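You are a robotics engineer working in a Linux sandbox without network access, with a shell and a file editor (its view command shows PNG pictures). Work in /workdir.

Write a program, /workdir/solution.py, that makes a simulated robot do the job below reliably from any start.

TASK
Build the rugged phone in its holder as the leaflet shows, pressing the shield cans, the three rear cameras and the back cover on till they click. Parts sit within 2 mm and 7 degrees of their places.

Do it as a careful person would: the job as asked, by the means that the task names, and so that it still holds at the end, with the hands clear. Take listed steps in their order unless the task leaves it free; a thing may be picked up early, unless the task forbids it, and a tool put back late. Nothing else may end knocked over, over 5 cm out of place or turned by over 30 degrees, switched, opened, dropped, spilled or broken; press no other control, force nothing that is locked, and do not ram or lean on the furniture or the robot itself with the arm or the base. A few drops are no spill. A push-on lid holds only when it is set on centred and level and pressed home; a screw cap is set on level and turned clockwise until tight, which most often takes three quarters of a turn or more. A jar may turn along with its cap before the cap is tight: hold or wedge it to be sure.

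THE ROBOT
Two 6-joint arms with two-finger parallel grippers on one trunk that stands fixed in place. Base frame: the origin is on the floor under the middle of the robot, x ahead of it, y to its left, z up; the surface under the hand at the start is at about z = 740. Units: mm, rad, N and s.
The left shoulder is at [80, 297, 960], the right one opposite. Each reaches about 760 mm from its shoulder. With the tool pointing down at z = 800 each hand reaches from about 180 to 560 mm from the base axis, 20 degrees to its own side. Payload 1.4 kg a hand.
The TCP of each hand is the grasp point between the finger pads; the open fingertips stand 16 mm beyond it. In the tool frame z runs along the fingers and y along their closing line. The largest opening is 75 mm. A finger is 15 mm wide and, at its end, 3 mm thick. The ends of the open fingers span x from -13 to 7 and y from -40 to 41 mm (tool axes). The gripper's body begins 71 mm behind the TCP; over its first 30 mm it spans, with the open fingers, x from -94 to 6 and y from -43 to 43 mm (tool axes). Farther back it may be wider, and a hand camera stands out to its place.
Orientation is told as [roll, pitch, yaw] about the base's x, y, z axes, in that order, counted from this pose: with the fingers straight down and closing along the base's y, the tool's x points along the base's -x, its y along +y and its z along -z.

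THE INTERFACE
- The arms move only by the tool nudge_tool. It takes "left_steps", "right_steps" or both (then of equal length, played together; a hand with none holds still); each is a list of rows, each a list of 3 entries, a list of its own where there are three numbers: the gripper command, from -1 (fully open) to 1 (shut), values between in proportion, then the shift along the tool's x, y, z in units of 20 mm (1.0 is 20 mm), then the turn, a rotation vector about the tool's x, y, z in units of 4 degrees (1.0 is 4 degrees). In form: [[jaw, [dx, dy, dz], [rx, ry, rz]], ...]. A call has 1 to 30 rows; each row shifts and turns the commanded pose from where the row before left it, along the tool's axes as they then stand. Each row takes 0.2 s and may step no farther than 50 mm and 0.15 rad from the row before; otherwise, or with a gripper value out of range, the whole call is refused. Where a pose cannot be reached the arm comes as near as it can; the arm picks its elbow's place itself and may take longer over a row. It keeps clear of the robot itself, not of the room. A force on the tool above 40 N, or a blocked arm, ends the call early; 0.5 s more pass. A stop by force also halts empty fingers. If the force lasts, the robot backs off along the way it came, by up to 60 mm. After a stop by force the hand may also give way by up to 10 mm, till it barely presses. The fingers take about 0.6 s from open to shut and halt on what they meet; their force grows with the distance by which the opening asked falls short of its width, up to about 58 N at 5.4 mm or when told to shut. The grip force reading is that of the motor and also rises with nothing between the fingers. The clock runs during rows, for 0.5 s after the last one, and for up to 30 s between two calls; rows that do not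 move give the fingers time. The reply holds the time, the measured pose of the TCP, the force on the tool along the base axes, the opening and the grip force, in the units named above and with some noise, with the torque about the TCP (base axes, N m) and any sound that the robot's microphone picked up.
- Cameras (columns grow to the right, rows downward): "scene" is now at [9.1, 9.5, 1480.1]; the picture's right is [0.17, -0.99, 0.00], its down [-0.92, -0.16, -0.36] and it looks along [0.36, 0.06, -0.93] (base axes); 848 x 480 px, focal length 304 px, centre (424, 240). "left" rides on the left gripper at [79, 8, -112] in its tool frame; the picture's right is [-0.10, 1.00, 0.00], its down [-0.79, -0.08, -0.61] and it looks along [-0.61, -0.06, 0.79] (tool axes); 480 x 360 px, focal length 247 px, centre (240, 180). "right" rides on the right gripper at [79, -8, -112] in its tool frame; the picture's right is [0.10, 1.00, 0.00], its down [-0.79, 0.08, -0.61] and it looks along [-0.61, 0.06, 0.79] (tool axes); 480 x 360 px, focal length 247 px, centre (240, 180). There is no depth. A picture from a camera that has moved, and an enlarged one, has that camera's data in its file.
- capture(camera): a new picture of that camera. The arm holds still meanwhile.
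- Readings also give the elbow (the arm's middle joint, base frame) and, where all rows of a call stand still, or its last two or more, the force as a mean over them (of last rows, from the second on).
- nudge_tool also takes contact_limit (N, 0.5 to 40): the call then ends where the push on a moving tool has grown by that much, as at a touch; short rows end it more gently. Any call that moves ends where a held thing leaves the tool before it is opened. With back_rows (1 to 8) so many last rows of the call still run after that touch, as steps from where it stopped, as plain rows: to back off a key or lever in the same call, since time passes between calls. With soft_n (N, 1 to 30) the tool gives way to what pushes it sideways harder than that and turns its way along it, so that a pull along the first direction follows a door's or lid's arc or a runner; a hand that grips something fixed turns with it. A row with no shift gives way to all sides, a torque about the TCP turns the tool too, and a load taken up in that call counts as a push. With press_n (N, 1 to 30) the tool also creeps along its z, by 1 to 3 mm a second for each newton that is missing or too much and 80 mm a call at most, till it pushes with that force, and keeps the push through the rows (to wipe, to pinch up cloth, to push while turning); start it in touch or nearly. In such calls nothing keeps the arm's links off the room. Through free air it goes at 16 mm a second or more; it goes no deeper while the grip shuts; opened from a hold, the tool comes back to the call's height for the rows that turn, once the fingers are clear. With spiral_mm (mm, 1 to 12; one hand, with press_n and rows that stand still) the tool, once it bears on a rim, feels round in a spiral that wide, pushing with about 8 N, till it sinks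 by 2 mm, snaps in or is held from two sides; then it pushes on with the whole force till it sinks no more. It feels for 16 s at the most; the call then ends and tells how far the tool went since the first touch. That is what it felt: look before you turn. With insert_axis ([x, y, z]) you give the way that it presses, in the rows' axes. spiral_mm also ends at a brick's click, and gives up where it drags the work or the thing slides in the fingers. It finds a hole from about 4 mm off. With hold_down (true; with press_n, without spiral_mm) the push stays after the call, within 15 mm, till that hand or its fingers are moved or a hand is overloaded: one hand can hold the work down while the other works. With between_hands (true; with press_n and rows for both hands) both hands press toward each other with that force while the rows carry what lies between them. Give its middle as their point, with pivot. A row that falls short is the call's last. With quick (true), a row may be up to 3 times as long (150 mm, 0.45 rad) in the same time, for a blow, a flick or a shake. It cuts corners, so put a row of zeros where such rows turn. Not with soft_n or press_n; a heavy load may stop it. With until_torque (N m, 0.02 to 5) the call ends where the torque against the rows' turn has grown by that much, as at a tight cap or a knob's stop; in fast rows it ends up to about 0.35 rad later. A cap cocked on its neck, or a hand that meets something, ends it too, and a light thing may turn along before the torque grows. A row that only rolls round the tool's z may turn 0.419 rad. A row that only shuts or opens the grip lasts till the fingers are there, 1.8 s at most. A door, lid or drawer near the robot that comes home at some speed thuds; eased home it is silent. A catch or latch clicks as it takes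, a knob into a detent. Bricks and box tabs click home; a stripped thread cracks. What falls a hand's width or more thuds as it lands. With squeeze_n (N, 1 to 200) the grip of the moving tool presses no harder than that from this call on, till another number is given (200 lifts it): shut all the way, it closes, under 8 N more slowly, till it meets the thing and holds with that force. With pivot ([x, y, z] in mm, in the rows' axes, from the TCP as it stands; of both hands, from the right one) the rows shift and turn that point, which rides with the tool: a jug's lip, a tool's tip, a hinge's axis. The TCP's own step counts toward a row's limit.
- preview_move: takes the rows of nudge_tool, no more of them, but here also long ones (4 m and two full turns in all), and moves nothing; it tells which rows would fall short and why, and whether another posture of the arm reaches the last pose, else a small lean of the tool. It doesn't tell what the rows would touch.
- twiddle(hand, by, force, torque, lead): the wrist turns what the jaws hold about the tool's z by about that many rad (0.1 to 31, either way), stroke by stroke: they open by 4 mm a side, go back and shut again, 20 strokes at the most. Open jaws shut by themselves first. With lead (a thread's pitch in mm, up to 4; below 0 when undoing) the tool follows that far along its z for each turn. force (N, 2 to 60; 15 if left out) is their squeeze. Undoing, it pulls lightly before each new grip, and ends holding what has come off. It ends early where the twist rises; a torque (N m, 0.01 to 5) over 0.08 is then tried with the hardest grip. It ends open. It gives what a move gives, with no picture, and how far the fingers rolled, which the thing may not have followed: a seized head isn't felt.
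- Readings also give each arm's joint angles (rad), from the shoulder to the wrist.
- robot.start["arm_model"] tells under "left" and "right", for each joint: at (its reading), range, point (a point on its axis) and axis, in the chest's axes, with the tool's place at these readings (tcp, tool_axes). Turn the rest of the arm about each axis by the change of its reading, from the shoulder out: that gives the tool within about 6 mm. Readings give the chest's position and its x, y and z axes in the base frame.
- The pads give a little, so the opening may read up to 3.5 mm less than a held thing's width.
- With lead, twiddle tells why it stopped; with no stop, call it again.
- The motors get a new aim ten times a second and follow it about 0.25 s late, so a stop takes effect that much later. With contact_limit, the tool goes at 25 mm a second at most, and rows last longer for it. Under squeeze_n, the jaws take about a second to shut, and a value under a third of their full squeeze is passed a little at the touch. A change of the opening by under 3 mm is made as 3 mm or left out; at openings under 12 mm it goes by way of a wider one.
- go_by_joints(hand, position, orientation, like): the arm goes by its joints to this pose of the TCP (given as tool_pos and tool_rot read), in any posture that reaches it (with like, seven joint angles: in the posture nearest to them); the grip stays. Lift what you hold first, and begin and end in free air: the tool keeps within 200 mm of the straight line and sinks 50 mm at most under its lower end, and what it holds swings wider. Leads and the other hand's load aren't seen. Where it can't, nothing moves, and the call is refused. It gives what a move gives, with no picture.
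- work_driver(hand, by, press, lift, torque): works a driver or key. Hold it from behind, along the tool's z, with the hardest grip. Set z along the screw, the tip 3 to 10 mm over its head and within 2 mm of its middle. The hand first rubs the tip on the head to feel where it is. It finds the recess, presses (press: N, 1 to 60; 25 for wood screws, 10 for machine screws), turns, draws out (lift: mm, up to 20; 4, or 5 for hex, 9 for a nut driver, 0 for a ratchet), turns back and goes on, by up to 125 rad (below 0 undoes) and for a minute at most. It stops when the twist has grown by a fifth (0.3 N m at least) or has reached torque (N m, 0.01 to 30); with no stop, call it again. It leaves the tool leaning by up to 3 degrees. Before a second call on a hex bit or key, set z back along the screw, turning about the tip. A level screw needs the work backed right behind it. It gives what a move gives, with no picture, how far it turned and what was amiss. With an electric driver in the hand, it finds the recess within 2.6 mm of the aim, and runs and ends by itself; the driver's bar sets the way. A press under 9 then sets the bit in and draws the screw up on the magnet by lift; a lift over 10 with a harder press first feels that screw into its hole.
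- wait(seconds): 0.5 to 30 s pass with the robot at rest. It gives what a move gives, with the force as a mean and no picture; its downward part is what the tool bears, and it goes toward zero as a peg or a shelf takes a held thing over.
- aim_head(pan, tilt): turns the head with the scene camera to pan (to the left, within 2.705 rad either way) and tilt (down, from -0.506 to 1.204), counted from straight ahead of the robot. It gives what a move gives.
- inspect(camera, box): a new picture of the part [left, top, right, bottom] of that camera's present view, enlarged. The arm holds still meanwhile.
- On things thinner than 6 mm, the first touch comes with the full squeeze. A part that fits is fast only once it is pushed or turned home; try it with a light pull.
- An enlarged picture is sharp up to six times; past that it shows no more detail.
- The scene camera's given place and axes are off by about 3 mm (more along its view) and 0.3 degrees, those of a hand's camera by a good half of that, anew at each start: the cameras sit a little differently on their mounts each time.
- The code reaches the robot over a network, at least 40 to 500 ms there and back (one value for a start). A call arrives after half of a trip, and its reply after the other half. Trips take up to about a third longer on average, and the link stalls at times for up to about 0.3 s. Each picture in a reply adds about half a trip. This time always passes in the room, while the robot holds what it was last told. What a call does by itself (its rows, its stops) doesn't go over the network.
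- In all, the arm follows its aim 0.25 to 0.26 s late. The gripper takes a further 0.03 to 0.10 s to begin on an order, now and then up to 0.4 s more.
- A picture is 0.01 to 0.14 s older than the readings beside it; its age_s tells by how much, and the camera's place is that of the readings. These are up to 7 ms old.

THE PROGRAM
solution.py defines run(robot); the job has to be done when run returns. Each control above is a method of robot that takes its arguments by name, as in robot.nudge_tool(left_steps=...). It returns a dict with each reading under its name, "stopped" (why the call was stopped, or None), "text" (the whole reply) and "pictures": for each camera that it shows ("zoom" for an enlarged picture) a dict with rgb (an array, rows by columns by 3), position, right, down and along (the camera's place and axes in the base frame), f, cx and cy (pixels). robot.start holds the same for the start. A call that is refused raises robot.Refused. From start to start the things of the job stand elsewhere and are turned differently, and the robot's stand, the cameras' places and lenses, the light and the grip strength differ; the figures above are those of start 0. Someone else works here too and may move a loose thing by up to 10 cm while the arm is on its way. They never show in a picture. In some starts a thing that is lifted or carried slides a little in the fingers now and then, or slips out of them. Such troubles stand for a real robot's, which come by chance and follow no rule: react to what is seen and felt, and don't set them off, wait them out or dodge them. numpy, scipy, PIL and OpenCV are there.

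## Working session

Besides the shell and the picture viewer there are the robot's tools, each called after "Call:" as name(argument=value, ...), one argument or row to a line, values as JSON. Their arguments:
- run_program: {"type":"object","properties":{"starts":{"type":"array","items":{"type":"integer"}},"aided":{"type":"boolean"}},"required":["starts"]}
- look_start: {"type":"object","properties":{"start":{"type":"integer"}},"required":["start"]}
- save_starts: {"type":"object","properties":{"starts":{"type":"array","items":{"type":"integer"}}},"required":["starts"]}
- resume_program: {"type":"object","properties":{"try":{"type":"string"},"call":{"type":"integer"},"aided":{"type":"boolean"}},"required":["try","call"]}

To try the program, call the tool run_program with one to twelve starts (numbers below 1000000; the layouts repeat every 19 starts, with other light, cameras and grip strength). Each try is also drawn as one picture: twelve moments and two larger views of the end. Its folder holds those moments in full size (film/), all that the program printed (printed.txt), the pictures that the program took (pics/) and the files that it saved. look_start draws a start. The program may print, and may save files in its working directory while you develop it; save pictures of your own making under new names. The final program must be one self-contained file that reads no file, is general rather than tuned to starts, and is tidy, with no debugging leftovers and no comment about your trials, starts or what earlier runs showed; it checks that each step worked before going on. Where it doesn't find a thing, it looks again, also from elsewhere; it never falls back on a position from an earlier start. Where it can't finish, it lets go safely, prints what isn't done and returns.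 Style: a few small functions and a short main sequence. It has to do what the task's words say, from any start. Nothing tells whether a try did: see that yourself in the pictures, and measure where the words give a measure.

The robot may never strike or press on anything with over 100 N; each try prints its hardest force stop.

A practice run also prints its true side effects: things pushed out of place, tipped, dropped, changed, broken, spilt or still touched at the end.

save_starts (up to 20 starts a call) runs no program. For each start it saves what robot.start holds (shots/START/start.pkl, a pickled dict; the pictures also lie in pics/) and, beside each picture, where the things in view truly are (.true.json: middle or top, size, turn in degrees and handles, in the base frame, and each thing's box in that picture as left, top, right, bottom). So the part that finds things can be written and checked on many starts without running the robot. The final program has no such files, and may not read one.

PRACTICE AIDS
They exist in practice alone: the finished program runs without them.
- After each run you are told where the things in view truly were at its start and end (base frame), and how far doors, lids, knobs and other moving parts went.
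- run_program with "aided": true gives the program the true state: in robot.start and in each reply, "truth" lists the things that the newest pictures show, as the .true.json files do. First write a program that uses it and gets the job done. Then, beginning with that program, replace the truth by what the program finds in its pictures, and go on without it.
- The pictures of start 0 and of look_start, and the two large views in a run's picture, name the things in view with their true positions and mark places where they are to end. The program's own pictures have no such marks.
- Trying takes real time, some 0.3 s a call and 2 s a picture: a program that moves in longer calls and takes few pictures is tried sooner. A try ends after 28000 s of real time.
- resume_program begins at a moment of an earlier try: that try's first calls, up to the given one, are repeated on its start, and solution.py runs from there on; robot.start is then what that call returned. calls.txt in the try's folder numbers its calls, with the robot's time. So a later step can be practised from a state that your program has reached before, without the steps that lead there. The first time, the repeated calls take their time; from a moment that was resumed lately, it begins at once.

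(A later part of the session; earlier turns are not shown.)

Call:
run_program(
  starts=[10,3],
  aided=true,
)

```text
start 10: the program ran to its end; ended at 122 s after 115 calls; force stops 0; side effects: none; picture: runs/009_start10/film.png
truly, at the start (base frame, mm): earpiece middle [453.0, 311.0, 759.0], turned 0.0 degrees; selfie camera middle [453.0, 361.0, 759.0], turned -90.0 degrees; headphone socket middle [453.0, 408.0, 759.0], turned -90.0 degrees; vibration motor middle [453.0, -229.0, 759.0], turned -90.0 degrees; sim reader middle [388.0, -169.0, 759.0], turned 0.0 degrees; antenna strip middle [398.0, -229.0, 759.0], turned -90.0 degrees; antenna strip middle [353.0, -229.0, 759.0], turned -90.0 degrees; main board middle [413.0, 246.0, 758.0], turned -90.0 degrees; camera bracket middle [209.0, 226.0, 751.0], turned -126.0 degrees; charge port board middle [283.0, -169.0, 758.0], turned -90.0 degrees; port guard middle [283.0, -229.0, 759.0], turned -90.0 degrees; flat battery middle [423.0, -82.0, 760.0], turned -90.0 degrees; charging coil middle [288.0, -84.0, 758.0], turned -90.0 degrees; long shield can middle [383.0, 311.0, 758.0], turned -90.0 degrees; short shield can middle [383.0, 361.0, 758.0], turned 0.0 degrees; large camera middle [313.0, 311.0, 760.0], turned -90.0 degrees
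truly, at the end (base frame, mm): loudspeaker middle [453.0, -169.0, 759.0], turned -90.0 degrees; sim reader middle [388.0, -169.0, 759.0], turned 0.0 degrees; antenna strip middle [398.0, -229.0, 759.0], turned -90.0 degrees; antenna strip middle [353.0, -229.0, 759.0], turned -90.0 degrees; main board middle [413.0, 246.0, 758.0], turned -90.0 degrees; camera bracket middle [209.0, 226.0, 751.0], turned -126.0 degrees; charge port board middle [283.0, -169.0, 758.0], turned -90.0 degrees; port guard middle [283.0, -229.0, 759.0], turned -90.0 degrees; flat battery middle [423.0, -82.0, 760.0], turned -90.0 degrees; charging coil middle [288.0, -84.0, 758.0], turned -90.0 degrees; long shield can middle [383.0, 311.0, 758.0], turned -90.0 degrees; short shield can middle [383.0, 361.0, 758.0], turned 0.0 degrees; large camera middle [313.0, 311.0, 760.0], turned -90.0 degrees; medium camera middle [313.0, 361.0, 760.0], turned -90.0 degrees; small camera middle [313.0, 408.0, 760.0], turned -90.0 degrees; rugged back cover middle [268.0, 86.0, 760.0], turned -90.0 degrees
main board 0.52 None
headphone socket 0.8 None
earpiece 0.71 None
selfie camera 0.28 None
long shield can 0.7 None
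short shield can 0.43 None
large camera 0.4 None
medium camera 0.73 None
small camera 0.6 None
ph 0.74 None
ph 0.68 None
ph 0.77 None
main board 0.66 None
headphone socket 0.67 None
earpiece 0.64 None
selfie camera 0.6 None
long shield can 0.64 None
short shield can 0.65 None
large camera 0.69 None
medium camera 0.65 None
small camera 0.76 None
camera bracket 0.35 None
br 0.33 None
ph 0.63 None
ph 0.74 None
ph 0.66 None
main board 0.77 None
headphone socket 0.94 None
earpiece 0.84 None
selfie camera 0.88 None
long shield can 0.72 None
short shield can 0.37 None
large camera 0.85 None
medium camera 0.72 None
small camera 0.78 None
ph 0.69 None
ph 0.7 None
ph 0.72 None

start 3: the program ran to its end; ended at 123 s after 100 calls; force stops 0; side effects: none; picture: runs/009_start3/film.png
truly, at the start (base frame, mm): earpiece middle [453.0, 211.0, 759.0], turned 0.0 degrees; selfie camera middle [453.0, 261.0, 759.0], turned -90.0 degrees; headphone socket middle [453.0, 308.0, 759.0], turned -90.0 degrees; loudspeaker middle [453.0, -269.0, 759.0], turned -90.0 degrees; vibration motor middle [453.0, -329.0, 759.0], turned -90.0 degrees; sim reader middle [388.0, -269.0, 759.0], turned 0.0 degrees; antenna strip middle [398.0, -329.0, 759.0], turned -90.0 degrees; antenna strip middle [353.0, -329.0, 759.0], turned -90.0 degrees; main board middle [413.0, 146.0, 758.0], turned -90.0 degrees; camera bracket middle [239.0, 233.0, 751.0], turned 78.0 degrees; charge port board middle [283.0, -269.0, 758.0], turned -90.0 degrees; port guard middle [283.0, -329.0, 759.0], turned -90.0 degrees; flat battery middle [423.0, -182.0, 760.0], turned -90.0 degrees; charging coil middle [288.0, -184.0, 758.0], turned -90.0 degrees; long shield can middle [383.0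, 211.0, 758.0], turned -90.0 degrees; short shield can middle [383.0, 261.0, 758.0], turned 0.0 degrees
truly, at the end (base frame, mm): earpiece middle [453.0, 211.0, 759.0], turned 0.0 degrees; selfie camera middle [453.0, 261.0, 759.0], turned -90.0 degrees; headphone socket middle [453.0, 308.0, 759.0], turned -90.0 degrees; loudspeaker middle [453.0, -269.0, 759.0], turned -90.0 degrees; vibration motor middle [453.0, -329.0, 759.0], turned -90.0 degrees; sim reader middle [388.0, -269.0, 759.0], turned 0.0 degrees; antenna strip middle [398.0, -329.0, 759.0], turned -90.0 degrees; antenna strip middle [353.0, -329.0, 759.0], turned -90.0 degrees; main board middle [413.0, 146.0, 758.0], turned -90.0 degrees; camera bracket middle [239.0, 233.0, 751.0], turned 78.0 degrees; charge port board middle [283.0, -269.0, 758.0], turned -90.0 degrees; port guard middle [283.0, -329.0, 759.0], turned -90.0 degrees; flat battery middle [423.0, -182.0, 760.0], turned -90.0 degrees; charging coil middle [288.0, -184.0, 758.0], turned -90.0 degrees; long shield can middle [383.0, 211.0, 758.0], turned -90.0 degrees; short shield can middle [383.0, 261.0, 758.0], turned 0.0 degrees
loudspeaker 0.86 None
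vibration motor 0.9 None
sim reader 0.87 None
far antenna strip 0.85 None
near antenna strip 0.87 None
battery 0.81 None
ph 0.74 None
ph 0.73 None
ph 0.8 None
ph 0.72 None
loudspeaker 0.86 None
vibration motor 0.83 None
sim reader 0.88 None
charge port board 0.85 None
port guard 0.85 None
far antenna strip 0.85 None
near antenna strip 0.85 None
battery 0.8 None
charging coil 0.75 None
ph 0.75 None
ph 0.8 None
ph 0.69 None
ph 0.75 None
loudspeaker 0.92 None
vibration motor 0.94 None
sim reader 0.77 None
far antenna strip 0.92 None
near antenna strip 0.84 None
battery 0.81 None
ph 0.69 None
ph 0.74 None
ph 0.7 None
ph 0.71 None
```

```bash
cd /workdir; ls; ls src dev runs v; wc -l src/* dev/*.py; cat src/a_head.py src/b_model.py src/c_geom.py
```

```text
dev
pics
runs
shots
solution.py
src
start0
v
dev:
base.py
e1.py
e2.py
e3.py
e4.py
groups.pkl
kin.py
lib.py
mont.py
reach.py
t1.py
tools.py

runs:
002_start1
003_start14
004_start6
005_start0
006_start0
007_start14
007_start16
007_start18
007_start2
008_start13
009_start10
009_start3

src:
a_head.py
b_model.py
c_geom.py
d_vision.py

v:
a.png
b.png
l0.png
l1.png
l2.png
m0.png
m1.png
    4 src/a_head.py
   89 src/b_model.py
   44 src/c_geom.py
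  201 src/d_vision.py
   34 dev/base.py
   15 dev/e1.py
   11 dev/e2.py
   15 dev/e3.py
   28 dev/e4.py
   40 dev/kin.py
   26 dev/lib.py
   11 dev/mont.py
   34 dev/reach.py
   20 dev/t1.py
   25 dev/tools.py
  597 total
import cv2
import numpy as np
from scipy.spatial.transform import Rotation

# ---------------------------------------------------------------- shapes
# Lengths are in mm. The "mat frame" has the robot's axes and its origin on the mat under the phone's middle.

MAT, TABLE, PINK = (85, 145, 200), (165, 160, 150), (230, 175, 185)
WHITE, SILVER, STEEL, GREY = (232, 228, 212), (205, 203, 200), (130, 150, 170), (135, 135, 137)
DARK, BLACK, ORANGE, GOLD = (70, 70, 70), (50, 50, 50), (228, 128, 48), (200, 155, 60)
PCB, GREEN, RED, BLUE = (42, 72, 145), (35, 115, 55), (235, 95, 85), (65, 100, 195)


def box(x, y, sx, sy, z0, z1, top, side=None, corner=0.5):
    """One upright solid: middle, half sizes, heights, corner radius, colour of its top and of its sides."""
    return [[x, y, sx / 2, sy / 2, z0, z1, corner, *top, *(side or np.multiply(top, 0.75))]]


def disc(x, y, d, z0, z1, top, side=None):
    return box(x, y, d, d, z0, z1, top, side, d / 2)


def fence(x, y, sx, sy, z0, z1, thick, colour, side=None):
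    """Four walls round an opening of sx by sy."""
    return sum((box(x + s * (sx + thick) / 2, y, thick, sy + 2 * thick, z0, z1, colour, side, 0)
                + box(x, y + s * (sy + thick) / 2, sx, thick, z0, z1, colour, side, 0) for s in (-1, 1)), [])


def pocket(x, y, sx, sy, floor=ORANGE):
    return box(x, y, sx + 1, sy + 1, FLOOR, FLOOR + 0.1, floor, corner=0) \
        + fence(x, y, sx + 1, sy + 1, FLOOR, FLOOR + 1.6, 1.2, GREY, GREY)


def socket(x, y, sx, sy):
    return box(x, y, sx + 1, sy + 1, 1.6, 1.7, BLACK, corner=0) + fence(x, y, sx + 1, sy + 1, 1.6, 3.6, 1.0, SILVER, GREY)


def lens(size, ring):
    return box(0, 0, size, size, 0, 5, BLACK, STEEL) + disc(0, 0, size - 2, 5, 8, ring, BLACK) \
        + disc(0, 0, size - 5, 8, 8.05, BLACK)


FLOOR = 16.0
CORNERS = [(a, b) for a in (-1, 1) for b in (-1, 1)]
PINS = [(31.5, 36), (-31.5, 36), (32.3, -34), (-32.3, 14), (17, -72), (-12, -72)]
HOLDER = box(0, 0, 108, 198, 0, 12, WHITE, (170, 175, 170), 7) \
    + sum((box(45 * a, 78 * b, 6, 30, 12, 16, WHITE, corner=0) + box(26.5 * a, 90 * b, 31, 6, 12, 16, WHITE, corner=0)
           for a, b in CORNERS), [])
FRAME = box(0, 0, 82, 172, 12, FLOOR, GREY, BLACK, 10) \
    + pocket(26.5, 73.5, 12, 12) + pocket(0.5, 73.5, 20, 12) + pocket(-25.5, 73.5, 15, 12) \
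    + pocket(26.5, -56.5, 18, 15) + pocket(-20.5, -56.5, 28, 15) \
    + pocket(32.3, 13.5, 5, 20) + pocket(-32.3, -34, 5, 20) + pocket(0, -10, 54, 70, DARK) \
    + disc(5.5, -56.5, 14, FLOOR, FLOOR + 0.1, ORANGE) \
    + sum((disc(x, y, 3, FLOOR, 25, GOLD, (150, 105, 30)) for x, y in PINS), [])
ANTENNA = box(0, 0, 5, 20, 0, 6, GREEN) + sum((box(0, y, 3.4, 3.2, 6, 6.05, (240, 210, 110), corner=0) for y in (-7.5, -2.5, 2.5, 7.5)), [])
SHAPES = {
    'main board': box(0, 0, 72, 35, 0, 1.6, PCB, corner=2) + socket(23, 6.5, 12, 12) + socket(1.5, 6.5, 14, 14)
    + socket(-22.5, 6.5, 17, 17) + socket(14.5, -10.5, 17, 10) + socket(-15.5, -10.5, 24, 10),
    'headphone socket': box(0, 0, 15, 12, 0, 6.5, WHITE, corner=1) + box(0, 0, 5.5, 11.5, 6.5, 6.55, BLACK, corner=0),
    'earpiece': box(0, 0, 20, 12, 0, 6.5, BLACK, corner=1) + box(0, 0, 16, 8, 6.5, 6.55, (150, 150, 145), corner=2),
    'selfie camera': box(0, 0, 12, 12, 0, 5.5, BLACK, corner=1) + disc(0, 0, 8, 5.5, 7, BLACK),
    'long shield can': box(0, 0, 24, 10, 0, 4, SILVER, STEEL, 1),
    'short shield can': box(0, 0, 17, 10, 0, 4, (205, 170, 85), (115, 115, 70), 1),
    'large camera': lens(17, BLACK),
    'medium camera': lens(14, BLUE),
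    'small camera': lens(12, (200, 55, 45)),
    'loudspeaker': box(0, 0, 28, 15, 0, 7, BLACK, corner=1) + box(0, 0, 23, 10.5, 7, 7.05, (150, 150, 145), corner=2.5),
    'vibration motor': disc(0, 0, 13, 0, 7, (170, 170, 165), STEEL) + disc(0, 0, 9, 7, 7.05, BLUE),
    'sim reader': box(0, 0, 18, 15, 0, 6, SILVER, STEEL, 1) + box(0, 0, 15, 6, 6, 6.05, (100, 85, 55), corner=0),
    'charge port board': box(0, 0, 46, 14, 0, 1.6, PCB, corner=1) + box(0.5, -3.5, 9, 7.5, 1.6, 4.8, (185, 180, 172), GREY, 1),
    'port guard': box(0, 0, 50, 14, 4, 6, WHITE, corner=1.5) + box(22, 0, 2, 12, 0, 4, WHITE) + box(-22, 0, 2, 12, 0, 4, WHITE),
    'far antenna strip': ANTENNA,
    'near antenna strip': ANTENNA,
    'battery': box(0, 0, 54, 70, 0, 7.5, (215, 212, 212), (160, 170, 185), 2) + box(0, 30.5, 53, 8, 7.5, 7.55, RED, corner=0)
    + box(0, 37, 12, 4, 2, 6, (205, 125, 50)),
    'charging coil': box(0, 0, 72, 56, 0, 2, DARK, corner=2.5) + disc(0, 0, 42, 2, 5, (190, 120, 70), (110, 60, 30))
    + disc(0, 0, 16.5, 5, 5.05, DARK),
}
# Where each part waits on its foam block: x, y, turn in degrees, and the block's size.
KIT = {
    'main board': (3, 160, 0, 50, 25), 'headphone socket': (43, 322, 0, 12, 9), 'earpiece': (43, 225, 90, 9, 17),
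    'selfie camera': (43, 275, 0, 9, 9), 'long shield can': (-27, 225, 0, 21, 7), 'short shield can': (-27, 275, 90, 7, 14),
    'large camera': (-97, 225, 0, 14, 14), 'medium camera': (-97, 275, 0, 11, 11), 'small camera': (-97, 322, 0, 9, 9),
    'camera bracket': (-132, 160, 0, 70, 30), 'loudspeaker': (43, -255, 0, 25, 12), 'vibration motor': (43, -315, 0, 10, 10),
    'sim reader': (-22, -255, 90, 12, 15), 'charge port board': (-127, -255, 0, 34, 11), 'port guard': (-127, -315, 0, 47, 12),
    'far antenna strip': (-12, -315, 0, 4, 17), 'near antenna strip': (-57, -315, 0, 4, 17),
    'battery': (13, -170, 0, 40, 52), 'charging coil': (-122, -170, 0, 52, 42),
}
FOAM = 8.0
BOARD = box(-62, 0, 330, 700, -8, 0, MAT, (150, 130, 90), 5) + HOLDER \
    + sum((box(x, y, sx, sy, 0, FOAM, PINK, (185, 140, 160)) for x, y, _, sx, sy in KIT.values()), [])
GRID_X, GRID_Y = np.arange(-197, 84, 20.0), np.arange(-330, 331, 20.0)

# ---------------------------------------------------------------- poses

def pose(p=(0, 0, 0), rotation=np.eye(3)):
    T = np.eye(4)
    T[:3, :3], T[:3, 3] = rotation, p
    return T


def turn(axes, *degrees):
    return Rotation.from_euler(axes, degrees if len(degrees) > 1 else degrees[0], degrees=True).as_matrix()


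def flat(x, y, z, yaw=0.0):
    return pose((x, y, z), turn('z', yaw))


def inv(T):
    return pose(-T[:3, :3].T @ T[:3, 3], T[:3, :3].T)


def carry(T, points):
    return np.asarray(points, float) @ T[:3, :3].T + T[:3, 3]


def step_pose(step):
    return pose(step[:3], Rotation.from_rotvec(step[3:]).as_matrix())


def step_of(T):
    return np.r_[T[:3, 3], Rotation.from_matrix(T[:3, :3]).as_rotvec()]


def yaw_of(T):
    return np.degrees(np.arctan2(T[1, 0], T[0, 0]))


def lean_of(T):
    return np.degrees(np.arccos(np.clip(T[2, 2], -1, 1)))


def unit(v):
    return v / (np.linalg.norm(v, axis=-1, keepdims=True) + 1e-9)
```

```bash
cd /workdir; cat src/d_vision.py; cat dev/lib.py dev/base.py dev/kin.py
```

```text
# ---------------------------------------------------------------- seeing

class View:
    """A picture with its camera's pose in the mat frame, and a mask of what the hand doesn't hide."""

    def __init__(self, picture, T):
        self.rgb, self.f, self.T = picture['rgb'].astype(np.float32), picture['f'], T
        self.centre = np.array([picture['cx'], picture['cy']]) - 0.5
        self.free = np.ones(self.rgb.shape[:2], np.uint8)

    def pixels(self, points):
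        p = carry(inv(self.T), points)
        return self.centre + self.f * p[..., :2] / np.maximum(p[..., 2:], 1)

    def rays(self, uv):
        return unit(np.c_[(uv - self.centre) / self.f, np.ones(len(uv))]) @ self.T[:3, :3].T

    def shows(self, uv):
        size = np.array(self.free.shape[::-1])
        at = np.clip(uv, 0, size - 1).astype(int)
        return ((uv > 3) & (uv < size - 4)).all(1) & (self.free[at[:, 1], at[:, 0]] > 0)

    def sample(self, uv):
        return cv2.remap(self.rgb, uv.astype(np.float32), None, cv2.INTER_LINEAR, borderMode=cv2.BORDER_REPLICATE)


def camera_pose(picture):
    axes = np.column_stack([picture['right'], picture['down'], picture['along']])
    return pose(picture['position'], Rotation.from_matrix(axes).as_matrix())


def cast(things, eye, rays):
    """How far each ray goes among the things, given as (solids, pose), and the colour that it meets."""
    depth, colour = np.full(len(rays), 1e4), np.tile(np.array(TABLE, float), (len(rays), 1))
    for solids, T in things:
        solids, o, d = np.asarray(solids), carry(inv(T), eye), rays @ T[:3, :3] + 1e-9
        low = np.c_[solids[:, :2] - solids[:, 2:4], solids[:, 4]] - o
        high = np.c_[solids[:, :2] + solids[:, 2:4], solids[:, 5]] - o
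        middle, reach = (low + high) / 2, np.linalg.norm(high - low, axis=1) / 2
        r, s = np.nonzero((d @ middle.T) ** 2 > (middle ** 2).sum(1) - reach ** 2)
        a, b = low[s] / d[r], high[s] / d[r]
        enter, leave = np.minimum(a, b), np.maximum(a, b)
        k = solids[s, 6] >= solids[s, 2:4].max(1)
        dk, mk = d[r[k], :2], middle[s[k], :2]
        dd = (dk ** 2).sum(1)
        along = (dk * mk).sum(1) / dd
        half = along ** 2 - ((mk ** 2).sum(1) - solids[s[k], 2] ** 2) / dd
        half = np.sign(half) * np.sqrt(np.abs(half))
        enter[k, :2], leave[k, :2] = (along - half)[:, None], (along + half)[:, None]
        t = enter.max(1)
        hits = np.flatnonzero((t < leave.min(1)) & (t > 0) & (t < depth[r]))
        hits = hits[np.argsort(-t[hits])]
        depth[r[hits]] = t[hits]
        colour[r[hits]] = np.where((enter[hits, 2] >= t[hits])[:, None], solids[s[hits], 7:10], solids[s[hits], 10:13])
    return depth, colour


def rims(solids, eye, spacing):
    """Points and directions along the rims of the solids, and up the flanks of tall round ones."""
    out = []
    for index, (x, y, hx, hy, z0, z1, corner) in enumerate(np.asarray(solids)[:, :7]):
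        if corner >= max(hx, hy):
            a = np.linspace(0, 2 * np.pi, max(10, int(2 * np.pi * hx / spacing)), endpoint=False)
            n = np.c_[np.cos(a), np.sin(a)]
            xy = n * hx + (x, y)
            across = unit(np.array([y - eye[1], eye[0] - x]))
            out += [[[*((x, y) + s * hx * across), z, 0, 0, 1, index]] for s in (-1, 1) for z in np.arange(z0 + 2.5, z1 - 1, spacing)]
        else:
            xs, ys = ((np.arange(k) + 0.5) / k * 2 * h - h for h in (hx - corner, hy - corner)
                      for k in [int(2 * h / spacing + 0.5) or 1])
            xy = np.vstack([np.c_[0 * ys + s * hx, ys] for s in (-1, 1)] + [np.c_[xs, 0 * xs + s * hy] for s in (-1, 1)]) + (x, y)
            n = np.repeat([[-1, 0], [1, 0], [0, -1], [0, 1]], [len(ys)] * 2 + [len(xs)] * 2, 0)
        rows = np.c_[xy, np.full(len(xy), z1), -n[:, 1], n[:, 0], np.zeros(len(xy)), np.full(len(xy), index)]
        out.append(rows)
        if z1 - z0 > 0.5:
            out.append(rows[((eye[:2] - xy) * n).sum(1) > 0] - (0, 0, z1 - z0, 0, 0, 0, 0))
    return np.vstack(out)


class Edges:
    """The edge points of some things that a view should show, with the change of colour across each."""

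    def __init__(self, view, things, others=(), grid=False, gap=5):
        eye, rows = view.T[:3, 3], []
        for number, (solids, T) in enumerate(things):
            solids = np.asarray(solids)
            distance = max(np.linalg.norm(T[:3, 3] - eye) if solids[:, 2].max() < 100 else eye[2], 120)
            r = rims(solids, carry(inv(T), eye), gap * distance / view.f)
            rows.append(np.c_[carry(T, r[:, :3]), r[:, 3:6] @ T[:3, :3].T, r[:, 6], np.full(len(r), number)])
        if grid:
            rows.append([[x, y + 10, 0, 0, 1, 0, -1, -1] for x in GRID_X for y in GRID_Y[:-1]]
                        + [[x + 10, y, 0, 1, 0, 0, -2, -1] for x in GRID_X[:-1] for y in GRID_Y])
        rows = np.vstack(rows)
        rows = rows[view.shows(view.pixels(rows[:, :3]))]
        uv = view.pixels(rows[:, :3])
        tangent = view.pixels(rows[:, :3] + rows[:, 3:6]) - uv
        normal = unit(tangent)[:, ::-1] * (1, -1)
        depth, colour = cast([*things, *others], eye, view.rays(np.vstack([uv, uv + 1.5 * normal, uv - 1.5 * normal])))
        n, line = len(rows), rows[:, 6] < 0
        change = colour[n:2 * n] - colour[2 * n:]
        change[line] = 20
        keep = (depth[:n] > np.linalg.norm(rows[:, :3] - eye, axis=1) - 0.3) & (np.linalg.norm(change, axis=1) > 30)
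        self.view, self.points, self.normal, self.change, self.line = view, rows[keep, :3], normal[keep], change[keep], line[keep]
        self.rows, self.length = rows[keep], np.linalg.norm(tangent[keep], axis=1)

    def responses(self, reach):
        """How much the picture looks like each edge (0 to 1), at every half pixel across it."""
        uv, across = self.view.pixels(self.points), np.arange(-2 * reach - 4, 2 * reach + 5) / 2
        middle = uv[:, None] + self.normal[:, None] * across[:, None]
        along = self.normal[:, ::-1] * (1, -1) * np.where(self.line, 1.5 * self.length, 1)[:, None]
        profile = np.mean([self.view.sample(middle + k * along[:, None]) for k in (-2, -1, 0, 1, 2)], 0)
        profile = np.einsum('nkc,nc->nk', profile, unit(self.change))
        slope = (profile[:, 6:-2] - profile[:, 2:-6]) / (0.5 * np.linalg.norm(self.change, axis=1)[:, None])
        ridge = (profile[:, 4:-4] - np.maximum(profile[:, 8:], profile[:, :-8])) / 5
        value = np.maximum(np.where(self.line[:, None], ridge, slope), 0)
        return value / (value + 0.5)


def peaks(response, expected, width):
    """The likeliest place of each edge near where it is expected, in pixels, and its strength."""
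    reach = (response.shape[1] - 1) / 4
    across = np.arange(1, response.shape[1] - 1) / 2 - reach
    a, b, c = response[:, :-2], response[:, 1:-1], response[:, 2:]
    score = b * ((b >= a) & (b > c)) * np.exp(-0.5 * ((across - expected[:, None]) / width) ** 2)
    row, k = np.arange(len(b)), score.argmax(1)
    a, b, c = a[row, k], b[row, k], c[row, k]
    return across[k] + np.clip(0.25 * (c - a) / (2 * b - a - c + 1e-6), -0.3, 0.3), b * (score[row, k] > 0)


def slopes(edges, frame):
    """Pixels that each edge point moves across its edge for a small step, in the frame's axes, of what it is on."""
    view = edges.view
    p = carry(inv(view.T), edges.points)
    g = np.c_[edges.normal, -(edges.normal * p[:, :2]).sum(1) / p[:, 2]] * view.f / p[:, 2:]
    g = g @ view.T[:3, :3].T @ frame[:3, :3]
    return np.c_[g, np.cross(carry(inv(frame), edges.points), g)]


def fit(edge_sets, frame, spread, reach, centre=np.zeros(6)):
    """The small step that lays the edges on the pictures' own, given its expected size along and about the frame's axes.

    Also gives the share of the edges that is then found, and the step's covariance.
    """
    J = np.vstack([slopes(e, frame) for e in edge_sets])
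    prior = np.diag(1 / np.square(np.r_[spread[:3], np.radians(spread[3:])]))
    if len(J) < 8:
        return np.zeros(6), 0.0, np.linalg.inv(prior)
    response = np.vstack([e.responses(reach) for e in edge_sets if len(e.points)])
    step = np.zeros(6)
    for width in np.geomspace(reach / 1.5, 0.7, 9):
        found, strength = peaks(response, J @ step, 1.5 * width)
        weight = strength ** 2 / (1 + ((found - J @ step) / width) ** 2) ** 2 / (0.5 + width ** 2)
        H = J.T @ (J * weight[:, None]) + prior
        step = np.linalg.solve(H, J.T @ (weight * found) + prior @ centre)
    return step, np.mean((strength > 0.35) & (np.abs(found - J @ step) < 1.2)), np.linalg.inv(H)


def gradients(view, shrink):
    """The picture's colour slopes along columns and rows, smaller and with strong edges toned down."""
    small = cv2.GaussianBlur(cv2.resize(view.rgb, None, fx=1 / shrink, fy=1 / shrink, interpolation=cv2.INTER_AREA), (0, 0), 0.9)
    g = np.array([cv2.Sobel(small, -1, 1, 0), cv2.Sobel(small, -1, 0, 1)]) / 8
    free = cv2.resize(view.free, small.shape[1::-1], interpolation=cv2.INTER_NEAREST)
    return g * (free / (np.sqrt((g ** 2).sum((0, 3))) + 12))[..., None].astype(np.float32)


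def slide(edges, reach, shrink=2, slopes_seen=None):
    """The shift in the picture, up to reach pixels, at which the edges match best, and how well (0 to 1)."""
    g = gradients(edges.view, shrink) if slopes_seen is None else slopes_seen
    k = ~edges.line
    if k.sum() < 8:
        return np.zeros(2), 0.0
    at = np.rint((edges.view.pixels(edges.points[k]) + 0.5) / shrink - 0.5).astype(int)
    low, size, pad = at.min(0), np.ptp(at, axis=0) + 1, int(reach / shrink) + 1
    score = 0
    for axis in (0, 1):
        template = np.zeros((size[1], size[0], 3), np.float32)
        np.add.at(template, (at[:, 1] - low[1], at[:, 0] - low[0]), unit(edges.change[k]) * edges.normal[k, axis, None])
        padded = cv2.copyMakeBorder(g[axis], pad, pad, pad, pad, cv2.BORDER_CONSTANT)
        window = padded[low[1]:low[1] + size[1] + 2 * pad, low[0]:low[0] + size[0] + 2 * pad]
        score = score + cv2.matchTemplate(window, template, cv2.TM_CCORR)
    _, best, _, where = cv2.minMaxLoc(score)
    return (np.array(where) - pad) * float(shrink), best / k.sum()


def place_camera(views, things, others, reach, spread=(20, 20, 20, 5, 5, 5), rounds=(8, 4, 3)):
    """Corrects the pose that the views share, by the things of known place. Gives the share of edges found."""
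    def move(T):
        for view in views:
            view.T = T

    first = views[0]
    if reach:
        shift, _ = slide(Edges(first, things, others), reach)
        move(first.T @ pose(rotation=Rotation.from_rotvec(np.array([shift[1], -shift[0], 0]) / first.f).as_matrix()))
    for width in rounds:
        frame = first.T @ pose((0, 0, 150))
        step, share, cov = fit([Edges(v, things, others, grid=width < 5) for v in views], frame, spread, width)
        move(frame @ inv(step_pose(step)) @ inv(frame) @ first.T)
    return share


import glob,json,pickle,os,sys,time
for f in sorted(glob.glob('/workdir/src/[a-x]_*.py')): exec(compile(open(f).read(),f,'exec'))
np.set_printoptions(precision=2,suppress=True,linewidth=160)
ORG={0:(410,86),1:(560,-64),2:(510,-14),3:(410,-14),4:(460,86),5:(460,86),6:(510,-14),7:(460,86),8:(460,36),9:(510,86),10:(410,86),11:(460,-14),12:(560,136),13:(410,86),14:(510,36),15:(510,-14),16:(460,36),17:(510,136),18:(510,86)}
def loadpic(f):
    f=f.replace('.png','').replace('.json','')
    c=json.load(open(f+'.json')); c['rgb']=cv2.imread(f+'.png')[...,::-1].copy(); return c
def loadview(f,start):
    c=loadpic(f); v=View(c,pose(-np.array([*ORG[start%19],748.]))@camera_pose(c)); v.name=f; return v
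def kit_things(skip=()):
    return [(BOARD,np.eye(4)),(FRAME,np.eye(4))]+[(SHAPES[n],flat(k[0],k[1],FOAM,k[2])) for n,k in KIT.items() if n in SHAPES and n not in skip and n!='camera bracket']
def draw(view,edges,s=2,reach=3):
    im=cv2.resize(view.rgb.astype(np.uint8)[...,::-1],None,fx=s,fy=s,interpolation=cv2.INTER_CUBIC)
    m=cv2.resize(view.free,im.shape[1::-1],interpolation=cv2.INTER_NEAREST)==0
    im[m]=im[m]//2+np.array([60,0,60],np.uint8)
    for e in edges:
        if not len(e.points): continue
        f,st=peaks(e.responses(reach),np.zeros(len(e.points)),1.0)
        for p,ok in zip(view.pixels(e.points),(st>.35)&(abs(f)<1.2)):
            cv2.circle(im,tuple(np.rint(((p+.5)*s-.5)*16).astype(int)),16,(0,255,0) if ok else (0,0,255),-1,cv2.LINE_AA,4)
    return im
def sheet(ims,cols,out):
    h=max(i.shape[0] for i in ims); w=max(i.shape[1] for i in ims)
    M=np.zeros((-(-len(ims)//cols)*h,cols*w,3),np.uint8)
    for k,i in enumerate(ims): M[k//cols*h:k//cols*h+i.shape[0],k%cols*w:k%cols*w+i.shape[1]]=i
    cv2.imwrite(out,M)
import numpy as np, time, pickle
from scipy.spatial.transform import Rotation as Rot
R0=np.diag([-1.,1,-1])
def rpy2R(r): return Rot.from_euler('xyz',r).as_matrix()@R0
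def R2rpy(R): return Rot.from_matrix(R@R0).as_euler('xyz')
class Arm:
    def __init__(s,robot,side):
        s.robot=robot; s.side=side; s.jaw=-1; s.r=robot.start
        s.p=np.array(robot.start[side+'_tool_pos']); s.R=rpy2R(robot.start[side+'_tool_rot'])
    def rows(s,p,R,step=30,astep=0.12):
        rv=Rot.from_matrix(s.R.T@R).as_rotvec(); d=np.array(p)-s.p
        n=max(1,int(np.ceil(max(np.linalg.norm(d)/step,np.linalg.norm(rv)/astep))))
        out=[]
        for i in range(n):
            out.append([s.jaw,list(s.R.T@d/n/20),list(np.degrees(rv)/n/4)])
            s.R=s.R@Rot.from_rotvec(rv/n).as_matrix()
        s.p=np.array(p,float)
        return out
    def go(s,p,rpy=(0,0,0),step=30,hold=0,**k):
        rows=s.rows(p,rpy2R(rpy) if np.size(rpy)==3 else rpy,step)+[[s.jaw,[0,0,0],[0,0,0]]]*hold
        for i in range(0,len(rows),30):
            s.r=s.robot.nudge_tool(**{s.side+'_steps':rows[i:i+30]},**k)
        return s.r
    def cam(s,box=None):
        if box is None: return s.robot.capture(camera=s.side)['pictures'][s.side]
        return s.robot.inspect(camera=s.side,box=[int(b) for b in box])['pictures']['zoom']
def proj(c,P):
    d=np.asarray(P,float)-c['position']; z=d@c['along']
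    return np.stack([c['cx']+c['f']*(d@c['right'])/z,c['cy']+c['f']*(d@c['down'])/z],-1)
def back(c,uv,z):
    uv=np.asarray(uv,float)
    d=np.array(c['along'])+((uv[...,0:1]-c['cx'])*np.array(c['right'])+(uv[...,1:2]-c['cy'])*np.array(c['down']))/c['f']
    return np.array(c['position'])+d*((z-c['position'][2])/d[...,2:3])
def toolR(yaw,tilt): return Rot.from_euler('yz',[-tilt,yaw],degrees=True).as_matrix()@R0
import numpy as np, pickle
from scipy.spatial.transform import Rotation as Rot
R0=np.diag([-1.,1,-1])
def pose(p,R):
    T=np.eye(4); T[:3,:3]=R; T[:3,3]=p; return T
class Kin:
    def __init__(s,start,side):
        m=start['arm_model'][side]; use=[0,1,3,4,5,6]
        chest=np.array(start['chest position'])
        s.at=np.array(m['at'])[use]; s.lo,s.hi=np.array(m['range'])[use].T
        s.pt=np.array(m['point'])[use]+[0,0,960]; s.ax=np.array(m['axis'])[use]
        s.ax/=np.linalg.norm(s.ax,axis=1)[:,None]
        s.T0=pose(np.array(m['tcp'])+[0,0,960],Rot.from_matrix(np.array(m['tool_axes']).T).as_matrix())
    def fk(s,q):
        q=np.atleast_2d(q); n=len(q)
        R=np.tile(np.eye(3),(n,1,1)); t=np.zeros((n,3)); A=[];P=[]
        for i in range(6):
            A.append(R@s.ax[i]); P.append(R@s.pt[i]+t)
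            R=R@Rot.from_rotvec(np.outer(q[:,i]-s.at[i],s.ax[i])).as_matrix()
            t=P[-1]-R@s.pt[i]
        p=R@s.T0[:3,3]+t
        J=np.stack([np.hstack([np.cross(a,p-c),a]) for a,c in zip(A,P)],-1)
        return p,R@s.T0[:3,:3],J
    def ik(s,p,R,q0=None,it=40):
        p=np.atleast_2d(p); n=len(p); R=np.broadcast_to(R,(n,3,3))
        if q0 is None:
            az=np.arctan2(p[:,1]-s.pt[0,1],p[:,0]-s.pt[0,0]); sg=np.sign(s.ax[0,2])
            yaw=np.arctan2(-R[:,0,1],R[:,1,1])
            q=np.stack([az*sg,0*az+.8,0*az+1.3,0*az+1,0*az+1.57,np.clip((yaw-az)*np.sign(s.ax[5,2]),-2,2)],1)
        else: q=np.array(np.broadcast_to(q0,(n,6)))
        W=np.array([1,1,1,200,200,200.])
        for k in range(it):
            pp,RR,J=s.fk(q)
            e=np.hstack([p-pp,Rot.from_matrix(R@RR.transpose(0,2,1)).as_rotvec()])*W
            J=J*W[:,None]
            d=np.linalg.solve(J.transpose(0,2,1)@J+np.eye(6)*4,(J.transpose(0,2,1)@e[...,None]))[...,0]
            d/=np.maximum(1,np.abs(d).max(1)/.3)[:,None]
            q=np.clip(q+d,s.lo,s.hi)
        return q,np.linalg.norm(e,axis=1)
def toolR(yaw,tilt): return Rot.from_euler('yz',[-tilt,yaw],degrees=True).as_matrix()@R0
```

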